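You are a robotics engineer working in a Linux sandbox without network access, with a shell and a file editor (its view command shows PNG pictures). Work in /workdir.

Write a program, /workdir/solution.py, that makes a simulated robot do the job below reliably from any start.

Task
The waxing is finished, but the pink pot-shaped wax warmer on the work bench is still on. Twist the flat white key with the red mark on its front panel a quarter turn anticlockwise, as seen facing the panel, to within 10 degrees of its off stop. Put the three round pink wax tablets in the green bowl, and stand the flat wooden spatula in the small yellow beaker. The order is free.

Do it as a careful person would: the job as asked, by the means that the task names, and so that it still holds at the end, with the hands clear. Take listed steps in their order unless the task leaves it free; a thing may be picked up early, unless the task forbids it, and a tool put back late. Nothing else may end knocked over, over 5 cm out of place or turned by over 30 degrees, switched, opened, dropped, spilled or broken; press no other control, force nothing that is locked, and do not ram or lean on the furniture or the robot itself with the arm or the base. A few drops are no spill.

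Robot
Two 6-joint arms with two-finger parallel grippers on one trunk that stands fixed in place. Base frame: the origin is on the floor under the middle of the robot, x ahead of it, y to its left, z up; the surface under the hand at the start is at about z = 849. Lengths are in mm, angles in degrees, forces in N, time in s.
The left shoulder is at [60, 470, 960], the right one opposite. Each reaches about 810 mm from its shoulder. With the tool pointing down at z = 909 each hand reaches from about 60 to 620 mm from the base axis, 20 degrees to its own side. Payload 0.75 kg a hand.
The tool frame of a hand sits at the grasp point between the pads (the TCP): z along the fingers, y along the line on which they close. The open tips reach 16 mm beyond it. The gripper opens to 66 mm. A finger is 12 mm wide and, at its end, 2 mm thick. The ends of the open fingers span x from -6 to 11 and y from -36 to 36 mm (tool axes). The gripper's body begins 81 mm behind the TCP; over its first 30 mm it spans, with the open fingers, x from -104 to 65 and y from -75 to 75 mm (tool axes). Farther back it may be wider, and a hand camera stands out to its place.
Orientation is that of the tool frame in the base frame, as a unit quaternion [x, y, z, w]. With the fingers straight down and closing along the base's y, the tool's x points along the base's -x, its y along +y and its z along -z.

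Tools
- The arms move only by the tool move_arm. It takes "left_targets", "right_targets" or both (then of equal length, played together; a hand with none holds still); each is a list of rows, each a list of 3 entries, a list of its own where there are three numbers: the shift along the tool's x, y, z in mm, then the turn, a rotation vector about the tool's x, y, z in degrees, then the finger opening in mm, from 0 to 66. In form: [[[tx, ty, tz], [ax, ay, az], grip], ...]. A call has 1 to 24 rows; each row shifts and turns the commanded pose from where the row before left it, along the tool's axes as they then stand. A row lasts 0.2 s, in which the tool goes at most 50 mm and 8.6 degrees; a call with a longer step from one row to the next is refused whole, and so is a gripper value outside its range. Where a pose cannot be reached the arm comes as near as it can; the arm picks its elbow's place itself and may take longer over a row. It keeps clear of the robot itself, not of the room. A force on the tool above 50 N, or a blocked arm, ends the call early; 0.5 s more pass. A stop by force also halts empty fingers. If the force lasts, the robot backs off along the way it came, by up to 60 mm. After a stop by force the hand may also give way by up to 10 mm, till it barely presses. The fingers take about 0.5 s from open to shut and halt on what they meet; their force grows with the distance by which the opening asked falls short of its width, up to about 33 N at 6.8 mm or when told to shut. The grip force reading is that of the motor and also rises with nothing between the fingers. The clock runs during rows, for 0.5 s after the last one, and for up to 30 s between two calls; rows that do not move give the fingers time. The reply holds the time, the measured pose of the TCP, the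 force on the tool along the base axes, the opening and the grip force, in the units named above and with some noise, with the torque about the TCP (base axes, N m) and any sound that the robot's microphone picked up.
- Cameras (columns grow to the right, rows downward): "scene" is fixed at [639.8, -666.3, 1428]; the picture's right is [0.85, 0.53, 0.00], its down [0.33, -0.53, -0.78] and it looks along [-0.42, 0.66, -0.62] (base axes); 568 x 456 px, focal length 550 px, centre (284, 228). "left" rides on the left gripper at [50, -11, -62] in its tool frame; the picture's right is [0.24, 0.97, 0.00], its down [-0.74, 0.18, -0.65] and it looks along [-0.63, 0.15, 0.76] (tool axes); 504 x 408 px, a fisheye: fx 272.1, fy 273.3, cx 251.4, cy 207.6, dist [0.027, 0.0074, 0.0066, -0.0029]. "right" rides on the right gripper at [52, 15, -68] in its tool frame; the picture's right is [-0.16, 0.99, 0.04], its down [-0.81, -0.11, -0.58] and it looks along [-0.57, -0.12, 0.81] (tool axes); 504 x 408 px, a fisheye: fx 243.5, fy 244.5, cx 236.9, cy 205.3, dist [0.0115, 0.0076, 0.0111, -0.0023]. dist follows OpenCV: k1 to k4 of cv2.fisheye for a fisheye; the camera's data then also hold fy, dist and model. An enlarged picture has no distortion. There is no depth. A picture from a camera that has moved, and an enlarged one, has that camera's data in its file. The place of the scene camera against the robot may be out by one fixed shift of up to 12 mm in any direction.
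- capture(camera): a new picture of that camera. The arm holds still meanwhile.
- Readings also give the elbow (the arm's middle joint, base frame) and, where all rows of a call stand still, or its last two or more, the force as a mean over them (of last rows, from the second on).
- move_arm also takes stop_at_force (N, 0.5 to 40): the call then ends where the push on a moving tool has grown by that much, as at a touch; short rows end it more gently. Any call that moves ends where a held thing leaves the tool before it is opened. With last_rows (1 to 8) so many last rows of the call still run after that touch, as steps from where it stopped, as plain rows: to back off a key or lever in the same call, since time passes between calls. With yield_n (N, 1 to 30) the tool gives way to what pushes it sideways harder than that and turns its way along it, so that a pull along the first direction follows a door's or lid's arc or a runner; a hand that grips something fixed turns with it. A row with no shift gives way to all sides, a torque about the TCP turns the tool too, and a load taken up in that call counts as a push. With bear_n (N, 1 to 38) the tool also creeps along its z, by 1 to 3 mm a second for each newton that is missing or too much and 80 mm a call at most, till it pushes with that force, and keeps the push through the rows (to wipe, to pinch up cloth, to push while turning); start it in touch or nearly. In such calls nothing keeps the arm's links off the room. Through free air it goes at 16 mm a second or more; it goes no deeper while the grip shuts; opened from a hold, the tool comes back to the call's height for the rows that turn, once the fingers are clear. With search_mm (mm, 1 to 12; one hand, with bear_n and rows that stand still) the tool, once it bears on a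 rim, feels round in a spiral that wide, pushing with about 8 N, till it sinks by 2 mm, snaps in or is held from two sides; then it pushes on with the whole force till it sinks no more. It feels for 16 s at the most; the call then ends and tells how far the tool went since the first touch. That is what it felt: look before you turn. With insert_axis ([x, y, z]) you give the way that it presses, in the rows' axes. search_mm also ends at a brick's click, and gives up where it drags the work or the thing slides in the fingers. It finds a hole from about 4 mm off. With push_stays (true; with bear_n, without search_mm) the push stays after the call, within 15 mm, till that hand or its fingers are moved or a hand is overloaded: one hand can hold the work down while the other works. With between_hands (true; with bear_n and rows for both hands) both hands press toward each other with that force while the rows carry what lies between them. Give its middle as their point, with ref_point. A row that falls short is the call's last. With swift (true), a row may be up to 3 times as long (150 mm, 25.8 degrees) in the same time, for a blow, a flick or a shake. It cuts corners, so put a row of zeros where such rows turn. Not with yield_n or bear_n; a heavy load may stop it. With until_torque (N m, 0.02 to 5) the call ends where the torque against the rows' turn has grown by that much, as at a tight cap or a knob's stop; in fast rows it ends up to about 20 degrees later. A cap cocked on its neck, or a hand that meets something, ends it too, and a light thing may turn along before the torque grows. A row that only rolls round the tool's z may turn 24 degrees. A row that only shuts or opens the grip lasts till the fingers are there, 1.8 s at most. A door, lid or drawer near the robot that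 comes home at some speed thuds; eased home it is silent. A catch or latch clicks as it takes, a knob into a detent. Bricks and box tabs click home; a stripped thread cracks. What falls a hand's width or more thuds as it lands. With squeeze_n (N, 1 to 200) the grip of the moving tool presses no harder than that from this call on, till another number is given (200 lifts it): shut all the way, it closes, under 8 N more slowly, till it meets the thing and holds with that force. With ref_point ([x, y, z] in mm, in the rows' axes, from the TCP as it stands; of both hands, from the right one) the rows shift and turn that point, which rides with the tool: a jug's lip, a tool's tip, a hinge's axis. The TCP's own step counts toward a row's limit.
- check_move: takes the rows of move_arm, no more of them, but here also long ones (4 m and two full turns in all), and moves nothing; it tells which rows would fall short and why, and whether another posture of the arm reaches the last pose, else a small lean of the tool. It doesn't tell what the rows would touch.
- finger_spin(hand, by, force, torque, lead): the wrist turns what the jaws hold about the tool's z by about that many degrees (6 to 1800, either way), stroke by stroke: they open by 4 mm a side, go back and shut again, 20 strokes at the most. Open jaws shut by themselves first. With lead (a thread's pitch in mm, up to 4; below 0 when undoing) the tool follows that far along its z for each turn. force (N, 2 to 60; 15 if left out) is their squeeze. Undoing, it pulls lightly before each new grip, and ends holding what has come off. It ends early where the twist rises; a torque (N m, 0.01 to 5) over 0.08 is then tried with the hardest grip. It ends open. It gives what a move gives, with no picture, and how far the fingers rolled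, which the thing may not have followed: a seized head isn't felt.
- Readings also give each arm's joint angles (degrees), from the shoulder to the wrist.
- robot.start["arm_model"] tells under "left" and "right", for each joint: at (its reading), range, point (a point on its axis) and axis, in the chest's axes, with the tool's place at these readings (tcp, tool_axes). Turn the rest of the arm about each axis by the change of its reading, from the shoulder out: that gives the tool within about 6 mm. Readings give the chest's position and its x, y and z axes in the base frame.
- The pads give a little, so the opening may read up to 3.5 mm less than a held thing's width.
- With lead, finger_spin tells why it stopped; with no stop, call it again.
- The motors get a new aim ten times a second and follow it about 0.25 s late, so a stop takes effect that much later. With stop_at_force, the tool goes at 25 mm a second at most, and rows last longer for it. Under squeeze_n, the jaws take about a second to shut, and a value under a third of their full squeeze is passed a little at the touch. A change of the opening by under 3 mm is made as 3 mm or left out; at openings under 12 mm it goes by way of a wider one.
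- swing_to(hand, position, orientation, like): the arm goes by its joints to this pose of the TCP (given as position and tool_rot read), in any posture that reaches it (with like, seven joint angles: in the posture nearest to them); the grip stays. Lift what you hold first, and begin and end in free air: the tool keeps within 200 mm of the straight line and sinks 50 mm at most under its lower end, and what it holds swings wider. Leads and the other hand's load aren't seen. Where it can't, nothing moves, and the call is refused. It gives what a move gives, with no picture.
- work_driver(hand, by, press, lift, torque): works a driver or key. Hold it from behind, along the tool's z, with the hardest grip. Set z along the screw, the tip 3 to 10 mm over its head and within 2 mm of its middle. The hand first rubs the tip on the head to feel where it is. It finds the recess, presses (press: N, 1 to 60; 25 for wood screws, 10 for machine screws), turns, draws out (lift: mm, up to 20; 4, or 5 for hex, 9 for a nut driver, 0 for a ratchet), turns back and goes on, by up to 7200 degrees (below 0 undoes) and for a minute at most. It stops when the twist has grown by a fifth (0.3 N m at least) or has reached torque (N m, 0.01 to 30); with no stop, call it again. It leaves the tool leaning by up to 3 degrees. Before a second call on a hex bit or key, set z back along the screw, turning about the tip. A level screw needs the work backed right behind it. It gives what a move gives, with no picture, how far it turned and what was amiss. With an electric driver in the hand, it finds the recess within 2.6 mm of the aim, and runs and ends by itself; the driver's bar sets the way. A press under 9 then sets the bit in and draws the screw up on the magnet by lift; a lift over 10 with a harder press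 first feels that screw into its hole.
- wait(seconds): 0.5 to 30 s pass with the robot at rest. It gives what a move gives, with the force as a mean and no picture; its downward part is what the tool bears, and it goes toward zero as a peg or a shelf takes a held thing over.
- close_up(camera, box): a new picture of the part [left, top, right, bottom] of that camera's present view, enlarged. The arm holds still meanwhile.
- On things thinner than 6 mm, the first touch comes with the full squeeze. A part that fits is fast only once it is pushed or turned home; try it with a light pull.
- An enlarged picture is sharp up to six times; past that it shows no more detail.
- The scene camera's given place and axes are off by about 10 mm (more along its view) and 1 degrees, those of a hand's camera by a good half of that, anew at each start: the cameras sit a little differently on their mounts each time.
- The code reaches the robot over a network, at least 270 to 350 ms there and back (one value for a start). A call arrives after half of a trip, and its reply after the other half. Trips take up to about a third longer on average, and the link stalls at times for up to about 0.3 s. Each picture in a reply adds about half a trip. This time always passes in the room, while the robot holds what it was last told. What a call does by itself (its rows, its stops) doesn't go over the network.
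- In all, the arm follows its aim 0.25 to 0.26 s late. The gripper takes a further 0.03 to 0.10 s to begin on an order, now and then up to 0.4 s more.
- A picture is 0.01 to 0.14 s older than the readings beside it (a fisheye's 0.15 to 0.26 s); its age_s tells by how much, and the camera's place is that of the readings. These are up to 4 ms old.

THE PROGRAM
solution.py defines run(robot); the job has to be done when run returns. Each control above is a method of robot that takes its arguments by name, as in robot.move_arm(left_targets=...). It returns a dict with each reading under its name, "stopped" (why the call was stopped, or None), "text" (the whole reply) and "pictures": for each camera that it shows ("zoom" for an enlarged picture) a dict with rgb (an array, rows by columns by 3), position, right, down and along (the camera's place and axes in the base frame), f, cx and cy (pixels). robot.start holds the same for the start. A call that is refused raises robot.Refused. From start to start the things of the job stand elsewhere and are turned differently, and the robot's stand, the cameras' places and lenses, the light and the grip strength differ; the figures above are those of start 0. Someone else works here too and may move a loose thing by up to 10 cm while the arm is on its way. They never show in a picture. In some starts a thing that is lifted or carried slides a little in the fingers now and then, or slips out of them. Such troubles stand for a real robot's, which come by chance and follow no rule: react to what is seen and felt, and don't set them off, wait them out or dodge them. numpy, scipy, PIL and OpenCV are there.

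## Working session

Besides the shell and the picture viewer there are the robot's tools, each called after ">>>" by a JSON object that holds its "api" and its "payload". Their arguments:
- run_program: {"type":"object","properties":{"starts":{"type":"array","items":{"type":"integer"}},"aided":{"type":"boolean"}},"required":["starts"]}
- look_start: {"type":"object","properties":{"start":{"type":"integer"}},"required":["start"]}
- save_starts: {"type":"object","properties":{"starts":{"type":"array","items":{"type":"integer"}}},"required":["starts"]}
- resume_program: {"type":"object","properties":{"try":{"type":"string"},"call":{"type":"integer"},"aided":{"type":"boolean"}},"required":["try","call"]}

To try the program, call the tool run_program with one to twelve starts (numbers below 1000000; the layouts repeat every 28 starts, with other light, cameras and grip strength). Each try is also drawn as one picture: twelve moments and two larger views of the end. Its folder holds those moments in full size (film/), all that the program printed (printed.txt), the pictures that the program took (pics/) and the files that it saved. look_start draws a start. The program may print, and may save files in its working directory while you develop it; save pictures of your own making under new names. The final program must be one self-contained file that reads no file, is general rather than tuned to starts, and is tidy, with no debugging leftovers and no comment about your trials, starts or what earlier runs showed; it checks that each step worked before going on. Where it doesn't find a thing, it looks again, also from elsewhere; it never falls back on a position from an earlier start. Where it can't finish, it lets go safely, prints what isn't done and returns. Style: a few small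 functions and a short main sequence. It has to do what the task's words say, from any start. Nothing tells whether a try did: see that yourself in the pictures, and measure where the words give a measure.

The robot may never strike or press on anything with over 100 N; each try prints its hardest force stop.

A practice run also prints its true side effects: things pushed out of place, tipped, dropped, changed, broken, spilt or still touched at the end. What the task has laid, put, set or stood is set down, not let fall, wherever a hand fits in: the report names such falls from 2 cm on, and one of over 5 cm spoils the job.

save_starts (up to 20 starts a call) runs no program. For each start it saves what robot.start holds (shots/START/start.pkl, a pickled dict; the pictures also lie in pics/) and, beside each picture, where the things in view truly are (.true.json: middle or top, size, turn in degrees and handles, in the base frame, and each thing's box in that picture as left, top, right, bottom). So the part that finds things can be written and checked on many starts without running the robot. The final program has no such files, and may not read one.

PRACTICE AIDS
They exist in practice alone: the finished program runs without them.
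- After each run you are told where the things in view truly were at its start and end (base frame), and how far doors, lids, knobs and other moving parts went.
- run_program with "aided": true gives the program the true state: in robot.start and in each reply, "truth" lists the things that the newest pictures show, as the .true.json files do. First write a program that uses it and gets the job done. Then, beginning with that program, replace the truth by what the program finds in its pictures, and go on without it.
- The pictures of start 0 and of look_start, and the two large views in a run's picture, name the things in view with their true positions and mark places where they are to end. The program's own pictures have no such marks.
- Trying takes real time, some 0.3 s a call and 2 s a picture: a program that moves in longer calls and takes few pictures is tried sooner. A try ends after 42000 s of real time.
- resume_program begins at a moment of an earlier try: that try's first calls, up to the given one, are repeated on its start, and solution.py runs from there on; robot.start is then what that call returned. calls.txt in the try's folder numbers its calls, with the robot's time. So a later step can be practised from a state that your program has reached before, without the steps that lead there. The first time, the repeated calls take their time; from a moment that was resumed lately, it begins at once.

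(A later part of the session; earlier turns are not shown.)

View /workdir/view/a.png

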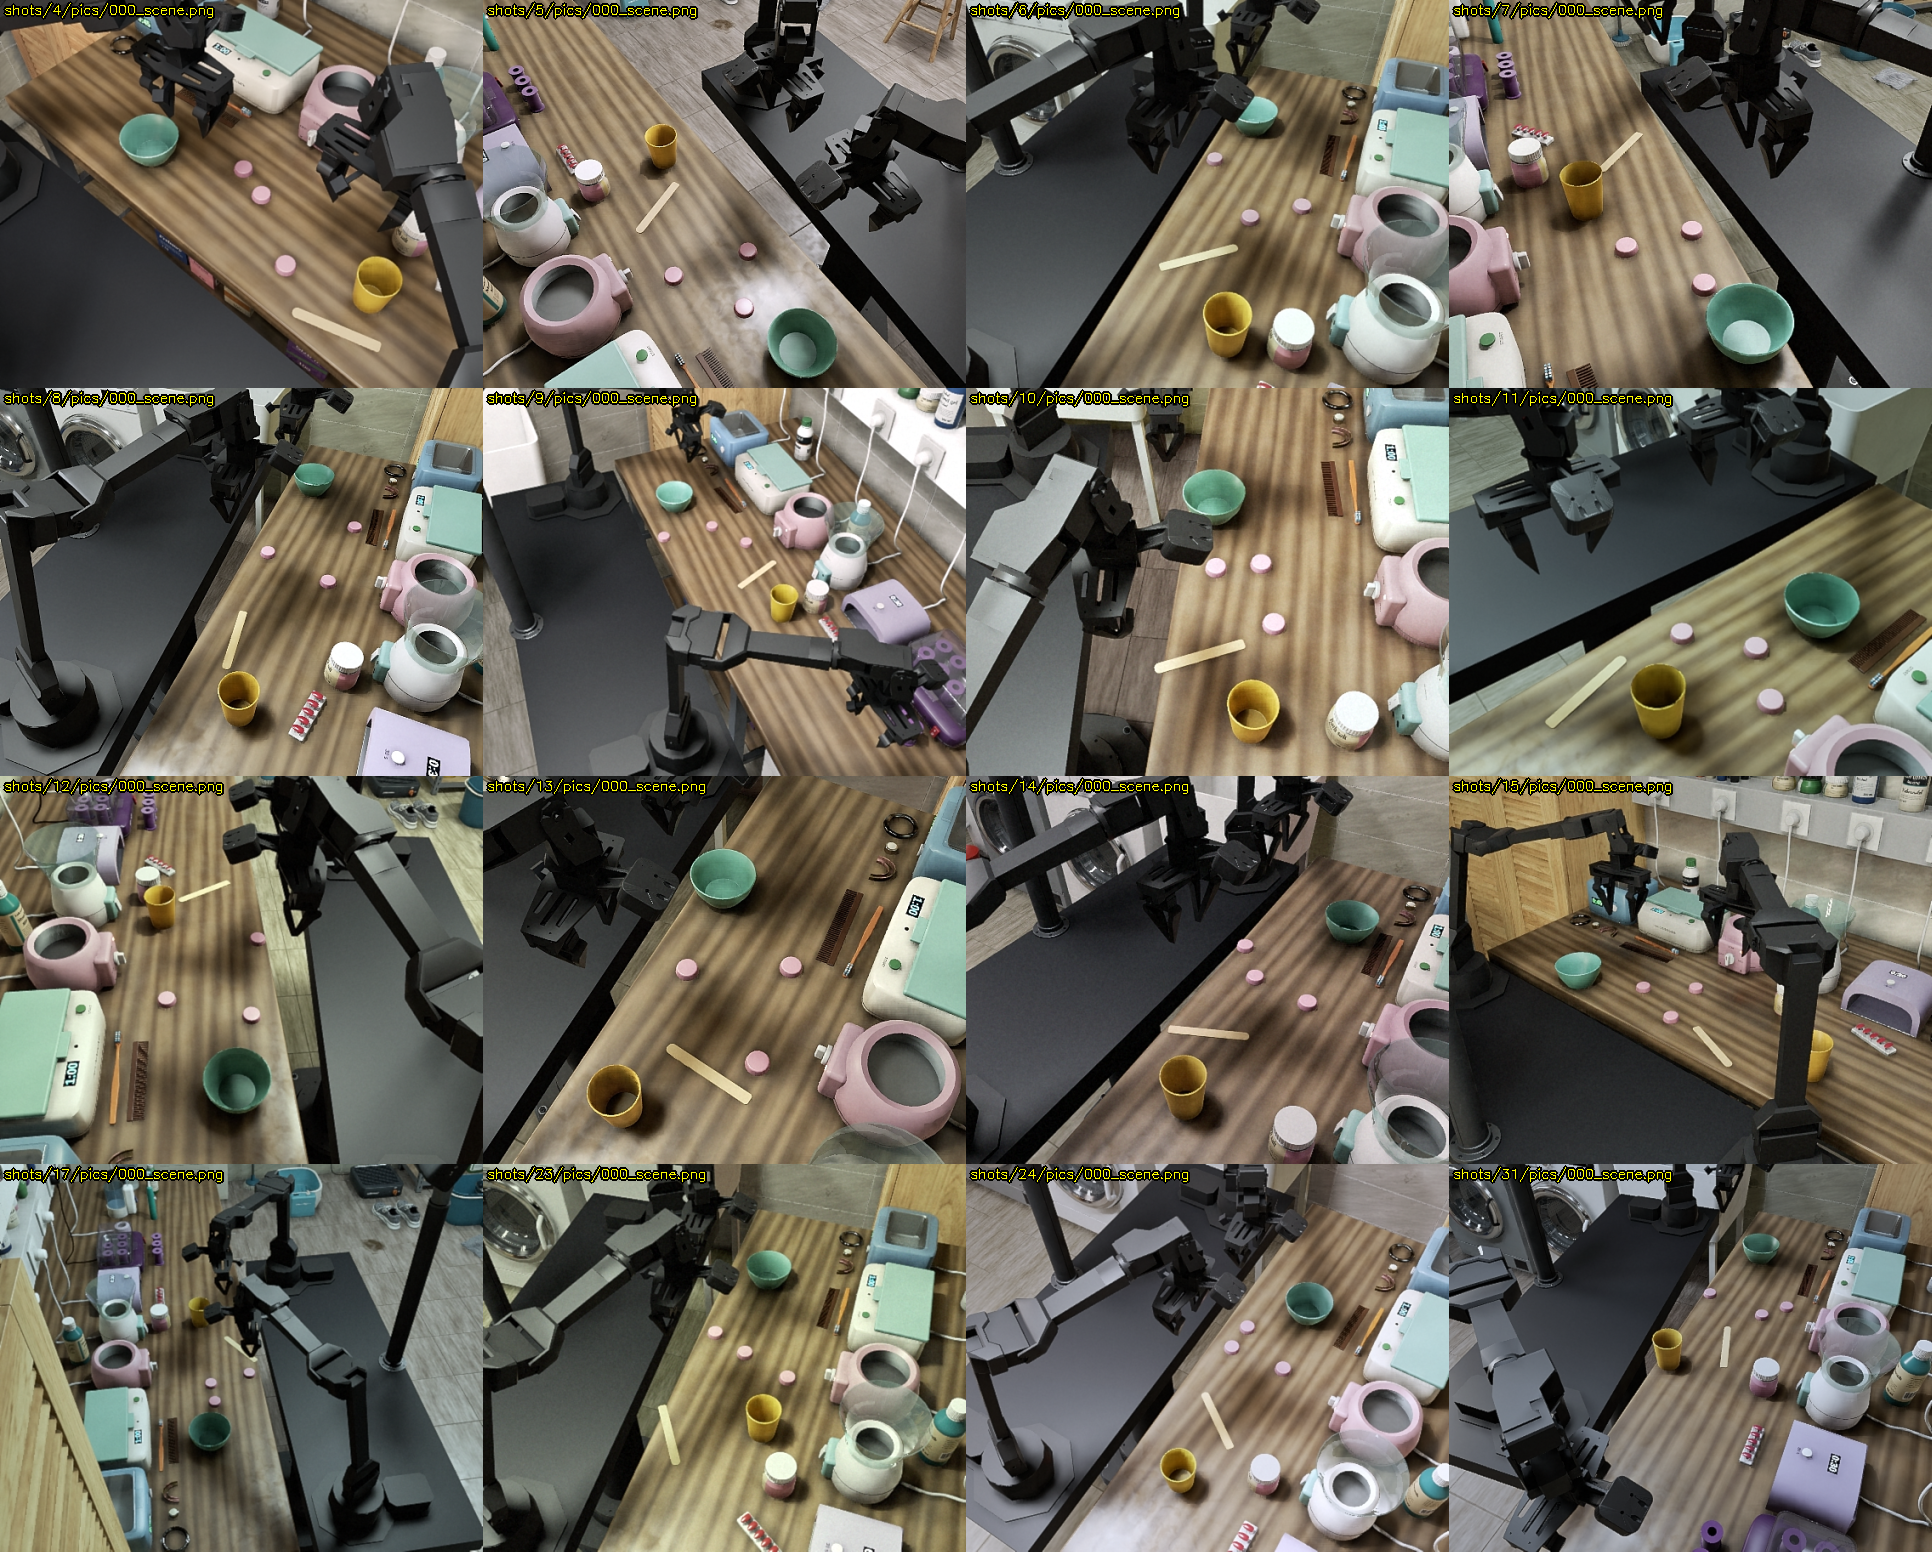

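View /workdir/view/b.png

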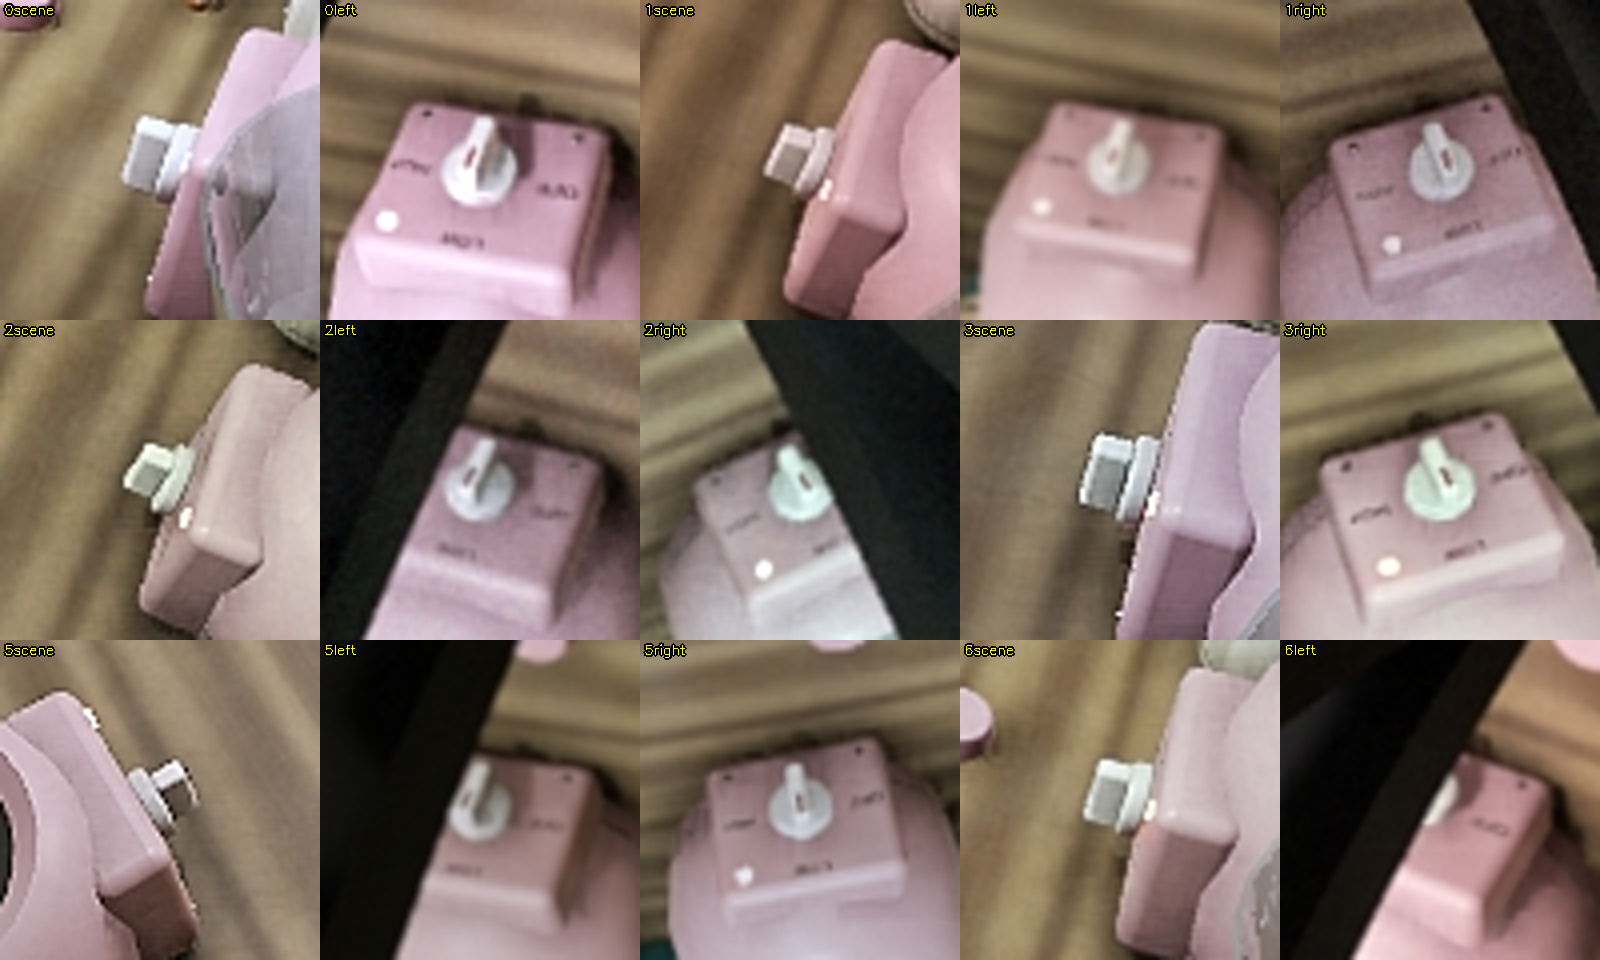

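```bash
cd /workdir; cat > dev/geo.py <<'E'
import numpy as np, json, pickle, cv2
from scipy.spatial.transform import Rotation as Rot
from scipy.optimize import least_squares
def axes(p): return np.array([p['right'],p['down'],p['along']],float).T
def proj(p,P,R=None,c=None):
    R=axes(p) if R is None else R; c=np.array(p['position']) if c is None else c
    q=(np.atleast_2d(P)-c)@R
    if p.get('model')=='fisheye':
        r=np.hypot(q[:,0],q[:,1]);t=np.arctan2(r,q[:,2]);k=p['dist']
        td=t*(1+k[0]*t**2+k[1]*t**4+k[2]*t**6+k[3]*t**8)
        return np.c_[p['cx']+p['f']*td*q[:,0]/r,p['cy']+p['fy']*td*q[:,1]/r]
    return np.c_[p['cx']+p['f']*q[:,0]/q[:,2],p['cy']+p.get('fy',p['f'])*q[:,1]/q[:,2]]
def shape(x):
    c=np.array(x['centre'],float);n=x['name']
    if 'size' not in x: return None
    s=np.array(x['size'])/2
    c[2]=np.mean(x['foot_top_z']+[c[2]])
    a=np.linspace(0,2*np.pi,48,endpoint=False)
    if x.get('tilt',0)>3: return None
    if n in('wax tablet',):
        return np.vstack([np.c_[19.2*np.cos(a),19.2*np.sin(a),0*a+z] for z in(-s[2],s[2])])+c
    if n in('lid',):
        return np.vstack([np.c_[s[0]*np.cos(a),s[0]*np.sin(a),0*a+z] for z in(-s[2],s[2])])+c
    if n in('wooden spatula','comb'):
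        R=Rot.from_euler('z',x['yaw'],degrees=True).as_matrix()
        return np.array([[i,j,k] for i in(-1,1) for j in(-1,1) for k in(-1,1)])*s@R.T+c
def truepose(p,things,w=504,h=408,sp=15):
    obs=[]
    for x in things:
        if 'box' not in x or 'centre' not in x: continue
        b=np.array(x['box'],float)
        if b[0]<-10 or b[1]<-10 or b[2]>w+10 or b[3]>h+10: continue
        S=shape(x)
        if S is not None: obs.append((S,b))
        elif 'moves' in x: obs.append((np.array([x['centre']],float),b))
    R0=Rot.from_matrix(axes(p)).as_matrix();c0=np.array(p['position'],float)
    def res(v):
        R=Rot.from_rotvec(v[:3],degrees=True).as_matrix()@R0;o=[]
        for S,b in obs:
            u=proj(p,S,R,c0+v[3:])
            if len(S)==1: o+=list((u[0]-(b[:2]+b[2:])/2)*.7)
            else: o+=list(np.r_[u.min(0),u.max(0)]-b)
        return np.r_[o,v[3:]/sp,v[:3]/10]
    r=least_squares(res,np.zeros(6),loss='soft_l1')
    return r.x,len(obs),np.sqrt(np.mean(r.fun**2))
E
python3 - <<'E'
import sys;sys.path.insert(0,'dev')
from geo import *
np.set_printoptions(precision=1,suppress=True,linewidth=200)
for s in list(range(0,12))+list(range(28,36)):
    d=pickle.load(open(f'shots/{s}/start.pkl','rb'))
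    for c in('scene','left','right'):
        p=d['pictures'][c]
        o=''
        if c!='scene':
            Rt=Rot.from_quat(d[c+'_tool_rot']).as_matrix()
            o=f"{(p['position']-d[c+'_position'])@Rt} al{np.round(p['along']@Rt*100)} f{p['f']} {p.get('model')} tcp{np.round(d[c+'_position'])}"
        else: o=f"{p['position']} {p['f']} {p.get('model')} {p['rgb'].shape}"
        try: t=json.load(open(f'shots/{s}/pics/000_{c}.true.json'))['things']
        except: continue
        v,n,e=truepose(p,t,*p['rgb'].shape[1::-1])
        print(s,c[0],v,n,round(e,1),o)
E
```

```text
0 s [ -0.1   0.   -0.1   4.1 -13.9   6. ] 9 0.7 [ 639.8 -666.3 1428. ] 550.4 None (456, 568, 3)
0 l [ 1.2 -1.3 -0.1  5.   1.5 10.2] 7 8.8 [ 51.  -11.6 -60.1] al[-63.  15.  76.] f272.1 fisheye tcp[ 277.   88. 1090.]
0 r [ 1.1  0.9  2.6 -7.9 -3.4  2.1] 7 0.8 [ 53.1  13.7 -67.9] al[-57. -13.  81.] f243.5 fisheye tcp[ 310. -171. 1125.]
1 s [ 0.6 -0.4 -0.5 -1.2  1.6 -5. ] 9 0.8 [ 615.5 -484.  1618.1] 527.1 None (456, 568, 3)
1 l [ 0.  -1.6 -0.6 -2.  -2.1  1.5] 8 3.5 [ 48.1 -14.  -66. ] al[-57.  10.  82.] f266.4 fisheye tcp[ 259.  132. 1113.]
1 r [ -1.1   0.7   0.5  14.7 -11.5   7.5] 6 8.5 [ 50.5   6.5 -65.8] al[-58. -14.  80.] f259.3 fisheye tcp[ 278.  -83. 1088.]
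2 s [-0.9  0.1 -0.8 -3.1 -8.3  9.2] 9 0.8 [ 569.6 -408.8 1675. ] 517.4 None (456, 568, 3)
2 l [-3.2  3.  -0.9 10.8 -3.7 21.6] 7 6.3 [ 43.9 -12.3 -60.1] al[-62.  18.  77.] f269.1 fisheye tcp[ 300.  190. 1096.]
2 r [ 2.6  2.9 -2.5 -1.9  6.3 -4.2] 7 7.0 [ 47.3  13.1 -64.5] al[-56.  -8.  82.] f252.6 fisheye tcp[ 283.  -67. 1096.]
3 s [  0.6   0.1   0.7 -11.2  -1.7  -8.2] 9 0.6 [ 531.5 -578.4 1549.9] 626.4 None (456, 568, 3)
3 l [-0.9 -2.4  2.3 -8.3 -7.5 -0.6] 7 4.8 [ 46.  -18.  -60.2] al[-55.  13.  82.] f233.6 fisheye tcp[ 315.  162. 1091.]
3 r [ 0.4  0.2 -5.9  5.2  9.9 -3.3] 5 1.1 [ 47.1  17.2 -63.7] al[-51. -11.  85.] f258.4 fisheye tcp[ 270. -108. 1091.]
5 s [  1.1  -0.3   0.5   3.1 -11.5   8. ] 8 12.0 [ 627.5  338.1 1640.9] 514.4 None (456, 568, 3)
5 l [ 0.5  4.5 -1.7 24.7  6.8 16.7] 7 12.5 [ 48.6 -13.6 -64.9] al[-52.  14.  84.] f243.8 fisheye tcp[ 273.  101. 1094.]
5 r [ 2.2 -1.2  0.1  1.6 -3.3  8.1] 6 4.0 [ 51.9  12.6 -63.5] al[-61. -18.  77.] f254.0 fisheye tcp[ 261. -127. 1094.]
6 s [-0.1 -0.2 -0.2 -3.4 10.3 -7.5] 9 0.6 [ 511.7 -562.9 1506.4] 506.7 None (456, 568, 3)
6 l [ -3.3  -1.2   1.2 -11.1   0.3  -3.3] 8 9.5 [ 52.2  -8.2 -64.7] al[-55.  19.  81.] f249.1 fisheye tcp[ 294.  198. 1100.]
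6 r [-1.4  1.7 -2.1 -6.2  2.3  8.1] 6 3.0 [ 56.4  10.8 -67.5] al[-58. -16.  80.] f271.8 fisheye tcp[ 268. -111. 1100.]
7 s [-0.1  0.2 -0.8  1.1 11.7 -6.6] 9 23.5 [ 555.6  549.5 1478.7] 610.6 None (456, 568, 3)
7 l [-1.6  1.  -2.8 -0.1  6.8  7.2] 5 0.7 [ 49.5 -12.1 -65.8] al[-52.  12.  84.] f263.2 fisheye tcp[ 266.  116. 1084.]
7 r [  8.5   6.    1.2 -10.9 -12.4  14.2] 8 5.2 [ 49.9   5.2 -64.3] al[-59. -18.  79.] f264.4 fisheye tcp[ 302. -186. 1122.]
8 s [ -0.7  -0.4  -0.2  -0.3 -18.1   9.6] 8 0.5 [ 476.4 -666.  1540.2] 477.9 None (456, 568, 3)
8 l [  0.1  -1.8   1.6  -5.6 -10.4  -6.6] 6 7.4 [ 52.8 -16.8 -60.6] al[-55.   9.  83.] f253.0 fisheye tcp[ 313.  165. 1087.]
8 r [ 1.3  0.3  0.6 -2.7 -1.1  9.5] 6 0.6 [ 52.7   8.5 -66.9] al[-53. -13.  84.] f260.7 fisheye tcp[ 273.  -98. 1086.]
9 s [-0.4 -1.   0.5 -3.8 -1.3  0.3] 8 0.6 [ -67.9 -994.2 1959.7] 626.4 None (456, 568, 3)
9 l [  4.3  -2.6   0.8  -5.4 -14.4 -11.9] 5 6.8 [ 52.3 -16.8 -65.2] al[-64.  18.  75.] f243.8 fisheye tcp[ 334.  252. 1092.]
9 r [-0.3 -1.4 -0.2  0.3 -0.1  0.3] 1 0.1 [ 50.4  16.4 -61.8] al[-63. -16.  76.] f251.6 fisheye tcp[ 368. -667. 1080.]
10 s [ 0.1  1.   0.6 -1.2  5.1 -0.7] 9 0.7 [ 392.2 -383.3 1624.4] 626.4 None (456, 568, 3)
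10 l [ -1.2  -1.6   1.7  -4.   -9.4 -21.2] 7 6.6 [ 55.9  -9.  -66.1] al[-51.  20.  84.] f244.0 fisheye tcp[ 338.  247. 1092.]
10 r [  1.3  -2.5   1.3 -15.3   5.4   6.4] 7 2.4 [ 53.    6.8 -62. ] al[-62. -20.  76.] f267.9 fisheye tcp[ 286.  -51. 1091.]
11 s [-0.3  1.1 -0.7  9.6 -4.8 -5.5] 7 1.2 [ 783.5 -308.5 1495.7] 620.4 None (456, 568, 3)
11 l [ 1.5  1.8 -2.7 -2.7  7.1 10.4] 7 2.9 [ 54.7 -20.2 -65.4] al[-52.  21.  83.] f263.4 fisheye tcp[ 275.   91. 1089.]
11 r [-0.6 -1.3  0.4  2.2  1.4  6.1] 6 1.2 [ 44.2  16.  -62.5] al[-53. -10.  84.] f262.8 fisheye tcp[ 307. -177. 1090.]
28 s [ 0.7  0.4  0.  -2.6 -0.2 -0.2] 9 0.6 [ 334.7  624.3 1457.7] 473.7 None (456, 568, 3)
28 l [-0.  -2.2 -0.2  3.7 -5.2 -5.8] 6 0.4 [ 45.7 -15.1 -63. ] al[-62.  12.  78.] f246.3 fisheye tcp[ 273.   97. 1122.]
28 r [  0.9   2.1   2.7  13.3  -3.1 -16.4] 5 1.0 [ 51.2  17.  -62.2] al[-60. -20.  77.] f274.4 fisheye tcp[ 287. -209. 1141.]
29 s [  0.4  -0.2  -0.   -4.1 -10.5  -0.5] 9 0.7 [ 554.7 -632.  1478.3] 531.6 None (456, 568, 3)
29 l [ 0.3 -1.2 -1.4  4.6 -1.6 -2.4] 8 5.6 [ 48.4 -10.3 -60.2] al[-52.  16.  84.] f255.0 fisheye tcp[ 311.  170. 1089.]
29 r [-2.9 -0.5  0.7  7.  -8.3 -2.3] 7 8.5 [ 54.1   9.4 -62.3] al[-63. -11.  77.] f249.0 fisheye tcp[ 271. -104. 1088.]
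30 s [  0.8   0.8  -0.5   1.4 -16.3  14.9] 8 1.0 [ 730.7 -471.  1537.3] 515.3 None (456, 568, 3)
30 l [-2.2  2.3 -0.5  7.9  1.1 15.8] 6 2.7 [ 52.6  -7.4 -61.8] al[-63.  18.  76.] f243.3 fisheye tcp[ 302.  186. 1119.]
30 r [  2.2   1.7  -2.2 -13.2   2.3   0.7] 5 1.4 [ 56.2  10.4 -67.3] al[-58. -17.  79.] f278.4 fisheye tcp[ 276.  -89. 1120.]
31 s [  0.5  -0.   -0.8 -16.6 -28.5  -4.7] 7 8.0 [ 549.3 -877.7 1635. ] 493.7 None (456, 568, 3)
31 l [ -0.2  -3.8   2.   -7.5 -12.3 -13. ] 4 2.9 [ 44.2  -9.9 -60.6] al[-63.  14.  76.] f286.0 fisheye tcp[ 308.  176. 1091.]
31 r [  1.   -6.7  -2.5 -54.4  -3.7   4.8] 2 1.2 [ 53.3   7.3 -63.1] al[-55. -19.  81.] f248.7 fisheye tcp[ 336. -709. 1080.]
33 s [  0.6   0.1   0.4  -0.7 -15.8   0.8] 9 1.1 [ 602.  -532.3 1579.7] 515.5 None (456, 568, 3)
33 l [ 1.1  4.6 -0.7 19.2  4.8 10. ] 7 5.1 [ 48.5 -10.4 -64.2] al[-63.  18.  76.] f255.8 fisheye tcp[ 279.   80. 1094.]
33 r [ 0.3 -3.3 -0.3 -2.3 -6.  -8.6] 5 2.0 [ 51.6   9.2 -64.4] al[-54. -21.  82.] f273.4 fisheye tcp[ 342. -242. 1095.]
34 s [ 0.7  0.6  1.2 -3.8  6.3  3.6] 9 11.1 [ 536.2  517.9 1664.4] 567.5 None (456, 568, 3)
34 l [-2.9  2.2  1.2  1.7 -5.1  8.6] 7 5.9 [ 50.5 -10.2 -64.2] al[-63.   9.  77.] f252.7 fisheye tcp[ 263.  124. 1100.]
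34 r [-0.4  2.5 -2.1  8.8 -5.9 -1.6] 7 4.4 [ 46.6  13.  -65.3] al[-53.  -8.  84.] f275.6 fisheye tcp[ 283.  -63. 1099.]
35 s [ -1.3   0.5   0.7  -2.4   5.9 -19. ] 9 0.7 [ 508.5 -473.4 1628.5] 498.6 None (456, 568, 3)
35 l [-0.5  1.1 -2.1  2.2  5.2  1.8] 5 0.7 [ 54.5 -13.2 -63.3] al[-62.  19.  76.] f254.2 fisheye tcp[ 268.  112. 1085.]
35 r [ 7.9  8.  -1.1 -0.8 -1.2 15.5] 7 0.9 [ 47.7   7.5 -62.3] al[-59. -10.  80.] f256.9 fisheye tcp[ 266. -118. 1084.]
```

```bash
cd /workdir; cat > solution.py <<'E'
import numpy as np, pickle, os
from scipy.spatial.transform import Rotation as Rot
DOWN=Rot.from_quat([0,1,0,0])
LOG=[]
def rv(v): return Rot.from_rotvec(np.array(v,float),degrees=True)
class Arm:
    def __init__(s,robot,name):
        s.r=robot;s.n=name;s.p=np.array(robot.start[name+'_position']);s.R=Rot.from_quat(robot.start[name+'_tool_rot']);s.g=66
    def go(s,p,R,g=None,hold=0,**kw):
        p=np.array(p,float);g=s.g if g is None else g
        w=(s.R.inv()*R).as_rotvec(degrees=True)
        n=int(max(np.linalg.norm(p-s.p)/35,np.linalg.norm(w)/7))+1
        rows=[[ (s.R*rv(w*i/n)).inv().apply((p-s.p)/n).tolist(),(w/n).tolist(),g] for i in range(n)]+[[[0,0,0],[0,0,0],g]]*hold
        for i in range(0,len(rows),24):
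            o=s.r.move_arm(**{s.n+'_targets':rows[i:i+24]},**kw)
        s.p,s.R,s.g=p,R,g
        print(s.n,o['time_s'],p,'dp',np.round(np.array(o[s.n+'_position'])-p,1),'dR',np.round((Rot.from_quat(o[s.n+'_tool_rot'])*R.inv()).as_rotvec(degrees=True),1),o[s.n+'_force'],o[s.n+'_width'],o['stopped'],list(o.get('pictures',{})))
        LOG.append(('move',s.n,p,R.as_quat(),o))
        return o
    def pic(s):
        o=s.r.capture(camera=s.n);LOG.append(('pic',s.n,s.p,s.R.as_quat(),o));return o
def run(robot):
    print(os.getcwd(),list(robot.start))
    LOG.append(('start',None,None,None,robot.start))
    L,R=Arm(robot,'left'),Arm(robot,'right')
    try:
        print(L.go(L.p,L.R)['text']);L.go(L.p,L.R)
        L.go([250,380,1130],DOWN)
        rng=np.random.default_rng(0)
        for A,sg in((R,-1),(L,1)):
            for k in range(14):
                p=np.array([rng.uniform(250,420),sg*rng.uniform(-20,260),rng.uniform(1030,1130)])
                Rr=rv([0,0,-p[1]/6+rng.uniform(-35,35)])*rv([rng.uniform(-15,15),rng.uniform(-30,0),0])*DOWN
                A.go(p,Rr,66 if k>2 else (0,20,40)[k],hold=2)
                o=A.pic()
                if k==0: print(o['text'],list(o))
            o=robot.close_up(camera=A.n,box=[150,100,350,260]);print(o['text'],{k:(v if k!='rgb' else v.shape) for k,v in o['pictures']['zoom'].items()})
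            LOG.append(('zoom',A.n,A.p,A.R.as_quat(),o))
            A.go([250,sg*380,1130],DOWN)
        o=robot.capture(camera='scene');LOG.append(('pic','scene',None,None,o))
        print(robot.check_move(left_targets=[[[-500,0,0],[0,0,0],66]]))
    finally:
        pickle.dump(LOG,open('log.pkl','wb'))
E
```

```text
(no output)
```

>>> {"api": "run_program", "payload": {"starts": [7], "aided": true}}

```text
start 7: the program ran to its end; ended at 97 s after 65 calls; force stops 0; side effects: none; picture: runs/003_start7/film.png
truly, at the start (base frame, mm): wax warmer dial middle [576.0, -20.0, 887.0], turned to 90.0 degrees (shut 0.0, open 180.0); wax tablet middle [330.0, 104.0, 849.0], turned -108.0 degrees; mask bowl middle [317.0, 214.0, 870.0], turned -8.0 degrees; wax tablet middle [299.0, -10.0, 849.0], turned 114.0 degrees; wax tablet middle [412.0, -19.0, 849.0], turned 19.0 degrees; wooden spatula middle [335.0, -281.0, 844.0], turned 39.0 degrees; rinse beaker top [445.0, -136.0, 847.0], turned -135.0 degrees; rinse beaker middle [445.0, -136.0, 885.0], turned -135.0 degrees; lid middle [516.0, -267.0, 911.0], turned -75.0 degrees; bath salt jar middle [516.0, -267.0, 879.0], turned -75.0 degrees; comb middle [538.0, 245.0, 845.0], turned -88.0 degrees; face steamer switch middle [582.0, -208.0, 877.0], turned to -12.0 degrees (shut -12.0, open 12.0); steamer mask middle [663.0, -222.0, 1006.0], turned -94.0 degrees; uv steriliser start button middle [631.0, 136.0, 932.0], slid to -0.0 (shut 0.0, open 2.0); nail tip holder middle [488.0, -403.0, 854.0], turned -50.0 degrees; toothbrush middle [585.0, 229.0, 850.0], turned -96.0 degrees
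truly, at the end (base frame, mm): wax warmer dial middle [576.0, -20.0, 887.0], turned to 90.0 degrees (shut 0.0, open 180.0); wax tablet middle [330.0, 104.0, 849.0], turned -108.0 degrees; mask bowl middle [317.0, 214.0, 870.0], turned -8.0 degrees; wax tablet middle [299.0, -10.0, 849.0], turned 114.0 degrees; wax tablet middle [412.0, -19.0, 849.0], turned 19.0 degrees; wooden spatula middle [335.0, -281.0, 844.0], turned 39.0 degrees; rinse beaker top [445.0, -136.0, 847.0], turned -135.0 degrees; nail tip holder middle [488.0, -403.0, 854.0], turned -50.0 degrees; lid middle [516.0, -267.0, 911.0], turned -75.0 degrees; bath salt jar middle [516.0, -267.0, 879.0], turned -75.0 degrees; nail lamp start button middle [619.0, -420.0, 936.0], slid to -0.0 (shut 0.0, open 2.0); heated roller middle [495.0, -601.0, 872.0], turned -94.0 degrees; heated roller middle [491.0, -651.0, 872.0], turned -94.0 degrees; rinse beaker middle [445.0, -136.0, 885.0], turned -135.0 degrees; nail lamp middle [652.0, -422.0, 886.0], turned -94.0 degrees; steamer mask middle [663.0, -222.0, 1006.0], turned -94.0 degrees
truly, parts that move: wax warmer dial turns from 0 (shut) to 180 (open) degrees: 90 at the start, 90 to 90 on the way, 90 at the end; face steamer switch turns from -12 (shut) to 12 (open) degrees: -12 at the start, -12 to -12 on the way, -12 at the end; uv steriliser start button slides from 0 (shut) to 2 (open) mm: -0 at the start, -0 to -0 on the way, -0 at the end; nail lamp start button slides from 0 (shut) to 2 (open) mm: -0 at the start, -0 to -0 on the way, -0 at the end; uv steriliser lid turns from 0 (shut) to 105 (open) degrees: -0 at the start, -0 to -0 on the way, -0 at the end; ultrasonic cleaner start button slides from 0 (shut) to 2 (open) mm: -0 at the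 start, -0 to -0 on the way, -0 at the end
 5 at its end (1 is at the shoulder); short by 176.0 mm and 0.0 degrees; no clear posture reaches the last pose from here)', 'truth': [{'name': 'wax warmer dial', 'centre': [576.0, -20.0, 887.0], 'handles': [[570.0, -20.0, 887.0]], 'moves': 'turns', 'axis': [1.0, -0.07, 0.0], 'pivot': [585.0, -21.0, 887.0], 'now': 90.0, 'shut_open': [0.0, 180.0]}, {'name': 'wax tablet', 'centre': [330.0, 104.0, 849.0], 'size': [39.0, 39.0, 13.0], 'yaw': -108.0, 'tilt': 0, 'foot_top_z': [843.0, 856.0]}, {'name': 'mask bowl', 'centre': [317.0, 214.0, 870.0], 'size': [116.0, 113.0, 56.0], 'yaw': -8.0, 'tilt': 0, 'foot_top_z': [843.0, 898.0]}, {'name': 'wax tablet', 'centre': [299.0, -10.0, 849.0], 'size': [39.0, 39.0, 13.0], 'yaw': 114.0, 'tilt': 0, 'foot_top_z': [843.0, 856.0]}, {'name': 'wax tablet', 'centre': [412.0, -19.0, 849.0], 'size': [39.0, 39.0, 13.0], 'yaw': 19.0, 'tilt': 0, 'foot_top_z': [843.0, 856.0]}, {'name': 'wooden spatula', 'centre': [335.0, -281.0, 844.0], 'size': [150.0, 18.0, 3.0], 'yaw': 39.0, 'tilt': 0, 'foot_top_z': [843.0, 846.0]}, {'name': 'rinse beaker', 'top': [445.0, -136.0, 847.0], 'size': [37.0, 37.0], 'yaw': -135.0}, {'name': 'nail tip holder', 'centre': [488.0, -403.0, 854.0], 'size': [93.0, 26.0, 23.0], 'yaw': -50.0, 'tilt': 0, 'foot_top_z': [843.0, 866.0]}, {'name': 'lid', 'centre': [516.0, -267.0, 911.0], 'size': [57.0, 57.0, 16.0], 'yaw': -75.0, 'tilt': 0, 'foot_top_z': [903.0, 919.0]}, {'name': 'bath salt jar', 'centre': [516.0, -267.0, 879.0], 'size': [62.0, 62.0, 73.0], 'yaw': -75.0, 'tilt': 0, 'foot_top_z': [843.0, 916.0]}, {'name': 'nail lamp start button', 'centre': [619.0, -420.0, 936.0], 'handles': [[619.0, -420.0, 938.0]], 'moves': 'slides', 'axis': [0.0, 0.0, -1.0], 'now': -0.0, 'shut_open': [0.0, 2.0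]}, {'name': 'heated roller', 'centre': [495.0, -601.0, 872.0], 'size': [38.0, 33.0, 58.0], 'yaw': -94.0, 'tilt': 0, 'foot_top_z': [843.0, 901.0]}, {'name': 'heated roller', 'centre': [491.0, -651.0, 872.0], 'size': [38.0, 33.0, 58.0], 'yaw': -94.0, 'tilt': 0, 'foot_top_z': [843.0, 901.0]}, {'name': 'rinse beaker', 'centre': [445.0, -136.0, 885.0], 'size': [70.0, 68.0, 85.0], 'yaw': -135.0, 'tilt': 0, 'foot_top_z': [843.0, 928.0]}, {'name': 'nail lamp', 'centre': [652.0, -422.0, 886.0], 'size': [180.0, 146.0, 87.0], 'yaw': -94.0, 'tilt': 0, 'foot_top_z': [843.0, 930.0]}, {'name': 'steamer mask', 'centre': [663.0, -222.0, 1006.0], 'size': [156.0, 148.0, 86.0], 'yaw': -94.0, 'tilt': 0, 'foot_top_z': [963.0, 1049.0]}], 'pictures': {}}
```

```bash
cd /workdir; ls runs/003_start7 runs/003_start7/pics | head -30; cut -c1-420 runs/003_start7/printed.txt | head -100; head -8 runs/003_start7/calls.txt | cut -c1-200
```

```text
runs/003_start7:
calls.txt
film
film.png
log.pkl
pics
printed.txt
solution.py

runs/003_start7/pics:
000_left.json
000_left.png
000_right.json
000_right.png
000_scene.json
000_scene.png
006_right.json
006_right.png
008_right.json
008_right.png
011_right.json
011_right.png
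013_right.json
013_right.png
016_right.json
016_right.png
018_right.json
018_right.png
021_right.json
021_right.png
/workdir/runs/003_start7 ['stopped', 'text', 'time_s', 'left_position', 'left_tool_rot', 'left_force', 'left_ft_torque', 'left_width', 'left_gripper_force', 'left_joint angles', 'left_elbow', 'right_position', 'right_tool_rot', 'right_force', 'right_ft_torque', 'right_width', 'right_gripper_force', 'right_joint angles', 'right_elbow', 'chest position', 'chest axes', 'truth', 'pictures', 'arm_model']
left 0.9 [ 266.1  115.8 1084.2] dp [0. 0. 0.] dR [-0.   0.  -0.1] [-2.0, 3.3, -2.7] 65.9 None []
time_s: 0.9
left_position: [266.1, 115.8, 1084.2]
left_tool_rot: [0.001, 1.0, 0.005, -0.003]
left_force: [-2.0, 3.3, -2.7]
left_mean force: [-0.91, 2.77, -2.46]
left_ft_torque: [-0.25, 0.01, -0.01]
left_width: 65.9
left_gripper_force: 0.1
left_joint angles: [59.8, 10.9, 0.0, 71.4, -0.1, 98.5, 59.7]
left_elbow: [117.9, 371.1, 1243.0]
right_position: [302.2, -186.3, 1122.4]
right_tool_rot: [0.001, 1.0, -0.004, -0.003]
right_force: [-0.5, -0.4, 0.3]
right_mean force: [-0.05, 0.48, 0.15]
right_ft_torque: [0.01, -0.12, -0.05]
right_width: 65.9
right_gripper_force: 0.2
right_joint angles: [49.5, 4.5, 0.0, 72.5, 0.0, 103.7, 49.5]
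right_elbow: [114.2, -407.0, 1253.9]
left joints allow a turn about the tool's z of: [230.0, -110.0]
chest position: [-0.1, -0.1, 959.9]
chest axes: [[1.0, 0.0, 0.0], [0.0, 1.0, 0.0], [0.0, 0.0, 1.0]]
left 2.0 [ 266.1  115.8 1084.2] dp [0. 0. 0.] dR [-0.   0.  -0.1] [-1.9, 3.3, -3.2] 65.9 None []
left 4.5 [ 250.  380. 1130.] dp [ 2.8  0.  -0.5] dR [-0.3  0.   0. ] [9.0, -4.7, 7.2] 65.9 None []
right 6.8 [ 358.28348684  -55.54027985 1034.09735239] dp [-0.3 -3.5  1.4] dR [-0.3  0.   0.1] [-8.8, -14.5, -4.8] 0.0 None []
taken ['stopped', 'text', 'taken', 'truth', 'pictures']
right 11.2 [ 353.12808188 -184.25903708 1084.36249915] dp [ 3.5  0.8 -5.8] dR [-0.4  0.3  0.2] [11.4, 9.7, 3.6] 19.9 None []
right 15.2 [ 395.75872702   10.59603891 1102.96554464] dp [ -5.  -23.5  -0.8] dR [ 0.8 -2.1  9.9] [-7.0, -12.8, -6.9] 39.9 None []
right 18.2 [ 300.95102139  -98.35242194 1032.83196711] dp [ 16.1 -34.4 -13.1] dR [-0.6 -1.5  9.4] [8.1, 14.9, 3.8] 65.9 None []
right 21.9 [ 354.61546895  -87.42971519 1129.72099358] dp [  8.8 -31.   -3.9] dR [ 0.6 -2.2  9.6] [-14.2, -13.1, -12.6] 65.9 None []
right 24.6 [ 367.0359442   -88.89799871 1043.5096505 ] dp [ 15.  -25.  -15.2] dR [-0.4 -0.9 10. ] [8.9, 9.7, 0.5] 65.9 None []
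right 27.6 [ 332.592011   -229.05659362 1123.4043516 ] dp [ 35.4 -29.4 -10. ] dR [ 0.4 -1.6  9.8] [10.5, 8.2, 5.8] 65.9 None []
right 30.4 [ 351.03100513  -74.61514314 1069.16190005] dp [  8.3 -31.3  -4.3] dR [ 0.5 -2.3  9.7] [-9.5, -14.7, -9.4] 65.9 None []
right 33.2 [ 264.28260841 -213.14036134 1108.70983075] dp [ 34.6 -41.3 -11.6] dR [ 0.1 -1.4  9.6] [7.1, 8.3, 6.1] 65.9 None []
right 36.2 [ 307.13990029  -22.07825073 1075.03393666] dp [  1.7 -37.2  -6.1] dR [ 0.6 -2.1  9.8] [-4.7, -15.1, -7.6] 65.9 None []
right 38.9 [ 318.77381277  -35.58365246 1039.07530456] dp [  3.5 -34.9  -4.8] dR [ 0.4 -2.3 10. ] [-8.7, -17.3, -7.6] 65.9 None []
right 42.2 [ 283.91762547 -243.79167094 1066.51101682] dp [ 42.7 -34.8 -12.8] dR [ 0.5 -1.9  9.7] [10.2, 8.7, 3.6] 65.9 None []
right 44.9 [ 324.8641163  -247.28533823 1079.98958137] dp [ 37.4 -31.8  -6.8] dR [ 0.7 -2.   9.9] [-11.6, -5.4, -9.3] 65.9 None []
right 47.8 [ 411.32042474 -108.81263901 1105.77288453] dp [ 12.2 -19.8  -2.1] dR [ 0.6 -2.2  9.7] [-16.7, -18.2, -14.6] 65.9 None []
2.26 times; it has an f, cx and cy of its own {'position': array([ 368.9, -152.2, 1160.1]), 'right': array([-0.2416,  0.9703, -0.0078]), 'down': array([0.6681, 0.1722, 0.7238]), 'along': array([ 0.7037,  0.1696, -0.6899]), 'f': 596.4, 'cx': 257.3, 'cy': 334.5, 'age_s': 0.205, 'rgb': (504, 504, 3)}
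right 51.9 [ 250. -380. 1130.] dp [ 64.8 -42.9 -11.9] dR [ 1.  -2.   9.8] [11.9, 3.1, 5.6] 65.9 None []
left 54.4 [ 320.49149439  185.6554001  1101.1142878 ] dp [-0.4  4.4  3.7] dR [-0.1  0.4 -0. ] [-8.7, 10.1, -8.0] 0.0 None []
taken ['stopped', 'text', 'taken', 'truth', 'pictures']
left 57.3 [ 407.66206787  251.01933318 1031.4706305 ] dp [-3.2 -1.1  2.9] dR [-0.9  0.1 -0.2] [-13.3, 10.7, -7.5] 19.9 None []
left 60.1 [ 275.28988208  252.33606787 1118.99355557] dp [ 0.8 -3.6 -3.7] dR [ 0.2  0.7 -0.1] [8.6, -9.7, 8.4] 39.9 None []
left 62.9 [ 386.31969838  238.58844474 1056.61302723] dp [-2.6  1.3 -0.4] dR [-0.6  0.1 -0.1] [-14.0, 8.9, -10.1] 65.9 None []
left 65.9 [ 256.8868209   184.96173478 1091.43732469] dp [ 1.7 -0.6 -4.4] dR [ 0.5  0.5 -0.2] [8.9, -11.1, 8.1] 65.9 None []
left 68.9 [ 378.8516704   123.57244251 1122.91042208] dp [-1.2  0.8  2.3] dR [-0.6 -0.1 -0.5] [-10.2, 12.9, -11.9] 65.9 None []
left 72.0 [ 308.5326964   100.48364495 1126.60620808] dp [ 0.6  3.1 -0.6] dR [ 0.3 -0.  -0.2] [-4.5, 10.5, -9.8] 65.9 None []
left 74.6 [ 400.98011451   43.24343996 1042.45547058] dp [0.2 1.3 2.5] dR [-0.5 -0.2 -0.1] [-10.7, 15.2, -6.4] 65.9 None []
left 77.1 [ 387.65083191  136.93326656 1058.84212144] dp [ -0.6  -4.  -13.3] dR [1.  1.2 0.1] [13.6, -18.8, 7.2] 65.9 None []
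left 79.8 [ 413.04319926   83.43323511 1085.26115105] dp [-2.3  1.2  2.7] dR [-0.6  0.4 -0.3] [-13.6, 22.2, -12.1] 65.9 None []
left 82.9 [ 319.10675725  234.78850927 1034.30668886] dp [ 1.  -3.  -4.9] dR [ 0.4  0.9 -0. ] [11.9, -11.0, 5.6] 65.9 None []
left 85.7 [ 251.69227534   82.21292417 1037.86300372] dp [0.  2.7 2.8] dR [-0.2  0.   0. ] [-6.3, 14.8, -5.7] 65.9 None []
left 88.4 [ 410.44624258   15.50878863 1116.47782954] dp [-17.1   7.2  -6.1] dR [-0.3  0.8  2.8] [-6.6, 8.8, -4.4] 65.9 None []
left 91.9 [ 333.10442296  253.40945014 1107.56911881] dp [-22.7   0.5 -13.3] dR [-0.1  1.4  3.2] [11.9, -11.0, 5.3] 65.9 None []
2.31 times; it has an f, cx and cy of its own {'position': array([ 275.4,  294.3, 1158.4]), 'right': array([ 0.623 ,  0.7678, -0.15  ]), 'down': array([ 0.6975, -0.4584,  0.5507]), 'along': array([ 0.3541, -0.4477, -0.8211]), 'f': 606.9, 'cx': 281.1, 'cy': 291.7, 'age_s': 0.181, 'rgb': (504, 504, 3)}
left 95.9 [ 250.  380. 1130.] dp [-30.1  -4.1  -9.3] dR [-0.8  1.   2.2] [9.2, -6.1, 7.1] 65.9 None []
{'stopped': None, 'text': 'left hand would fall short: row 1 (row 1: joint 5 at its end (1 is at the shoulder); short by 176.0 mm and 0.0 degrees; no clear posture reaches the last pose from here)', 'left hand would fall short': 'row 1 (row 1: joint 5 at its end (1 is at the shoulder); short by 176.0 mm and 0.0 degrees; no clear posture reaches the last pose from here)', 'truth': [{'name': 'wax warmer dial', 'centre'
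1 0.9 s move_arm
2 2.0 s move_arm
3 4.5 s move_arm
4 6.8 s move_arm
5 7.2 s capture
6 11.2 s move_arm
7 11.7 s capture
8 15.2 s move_arm
```

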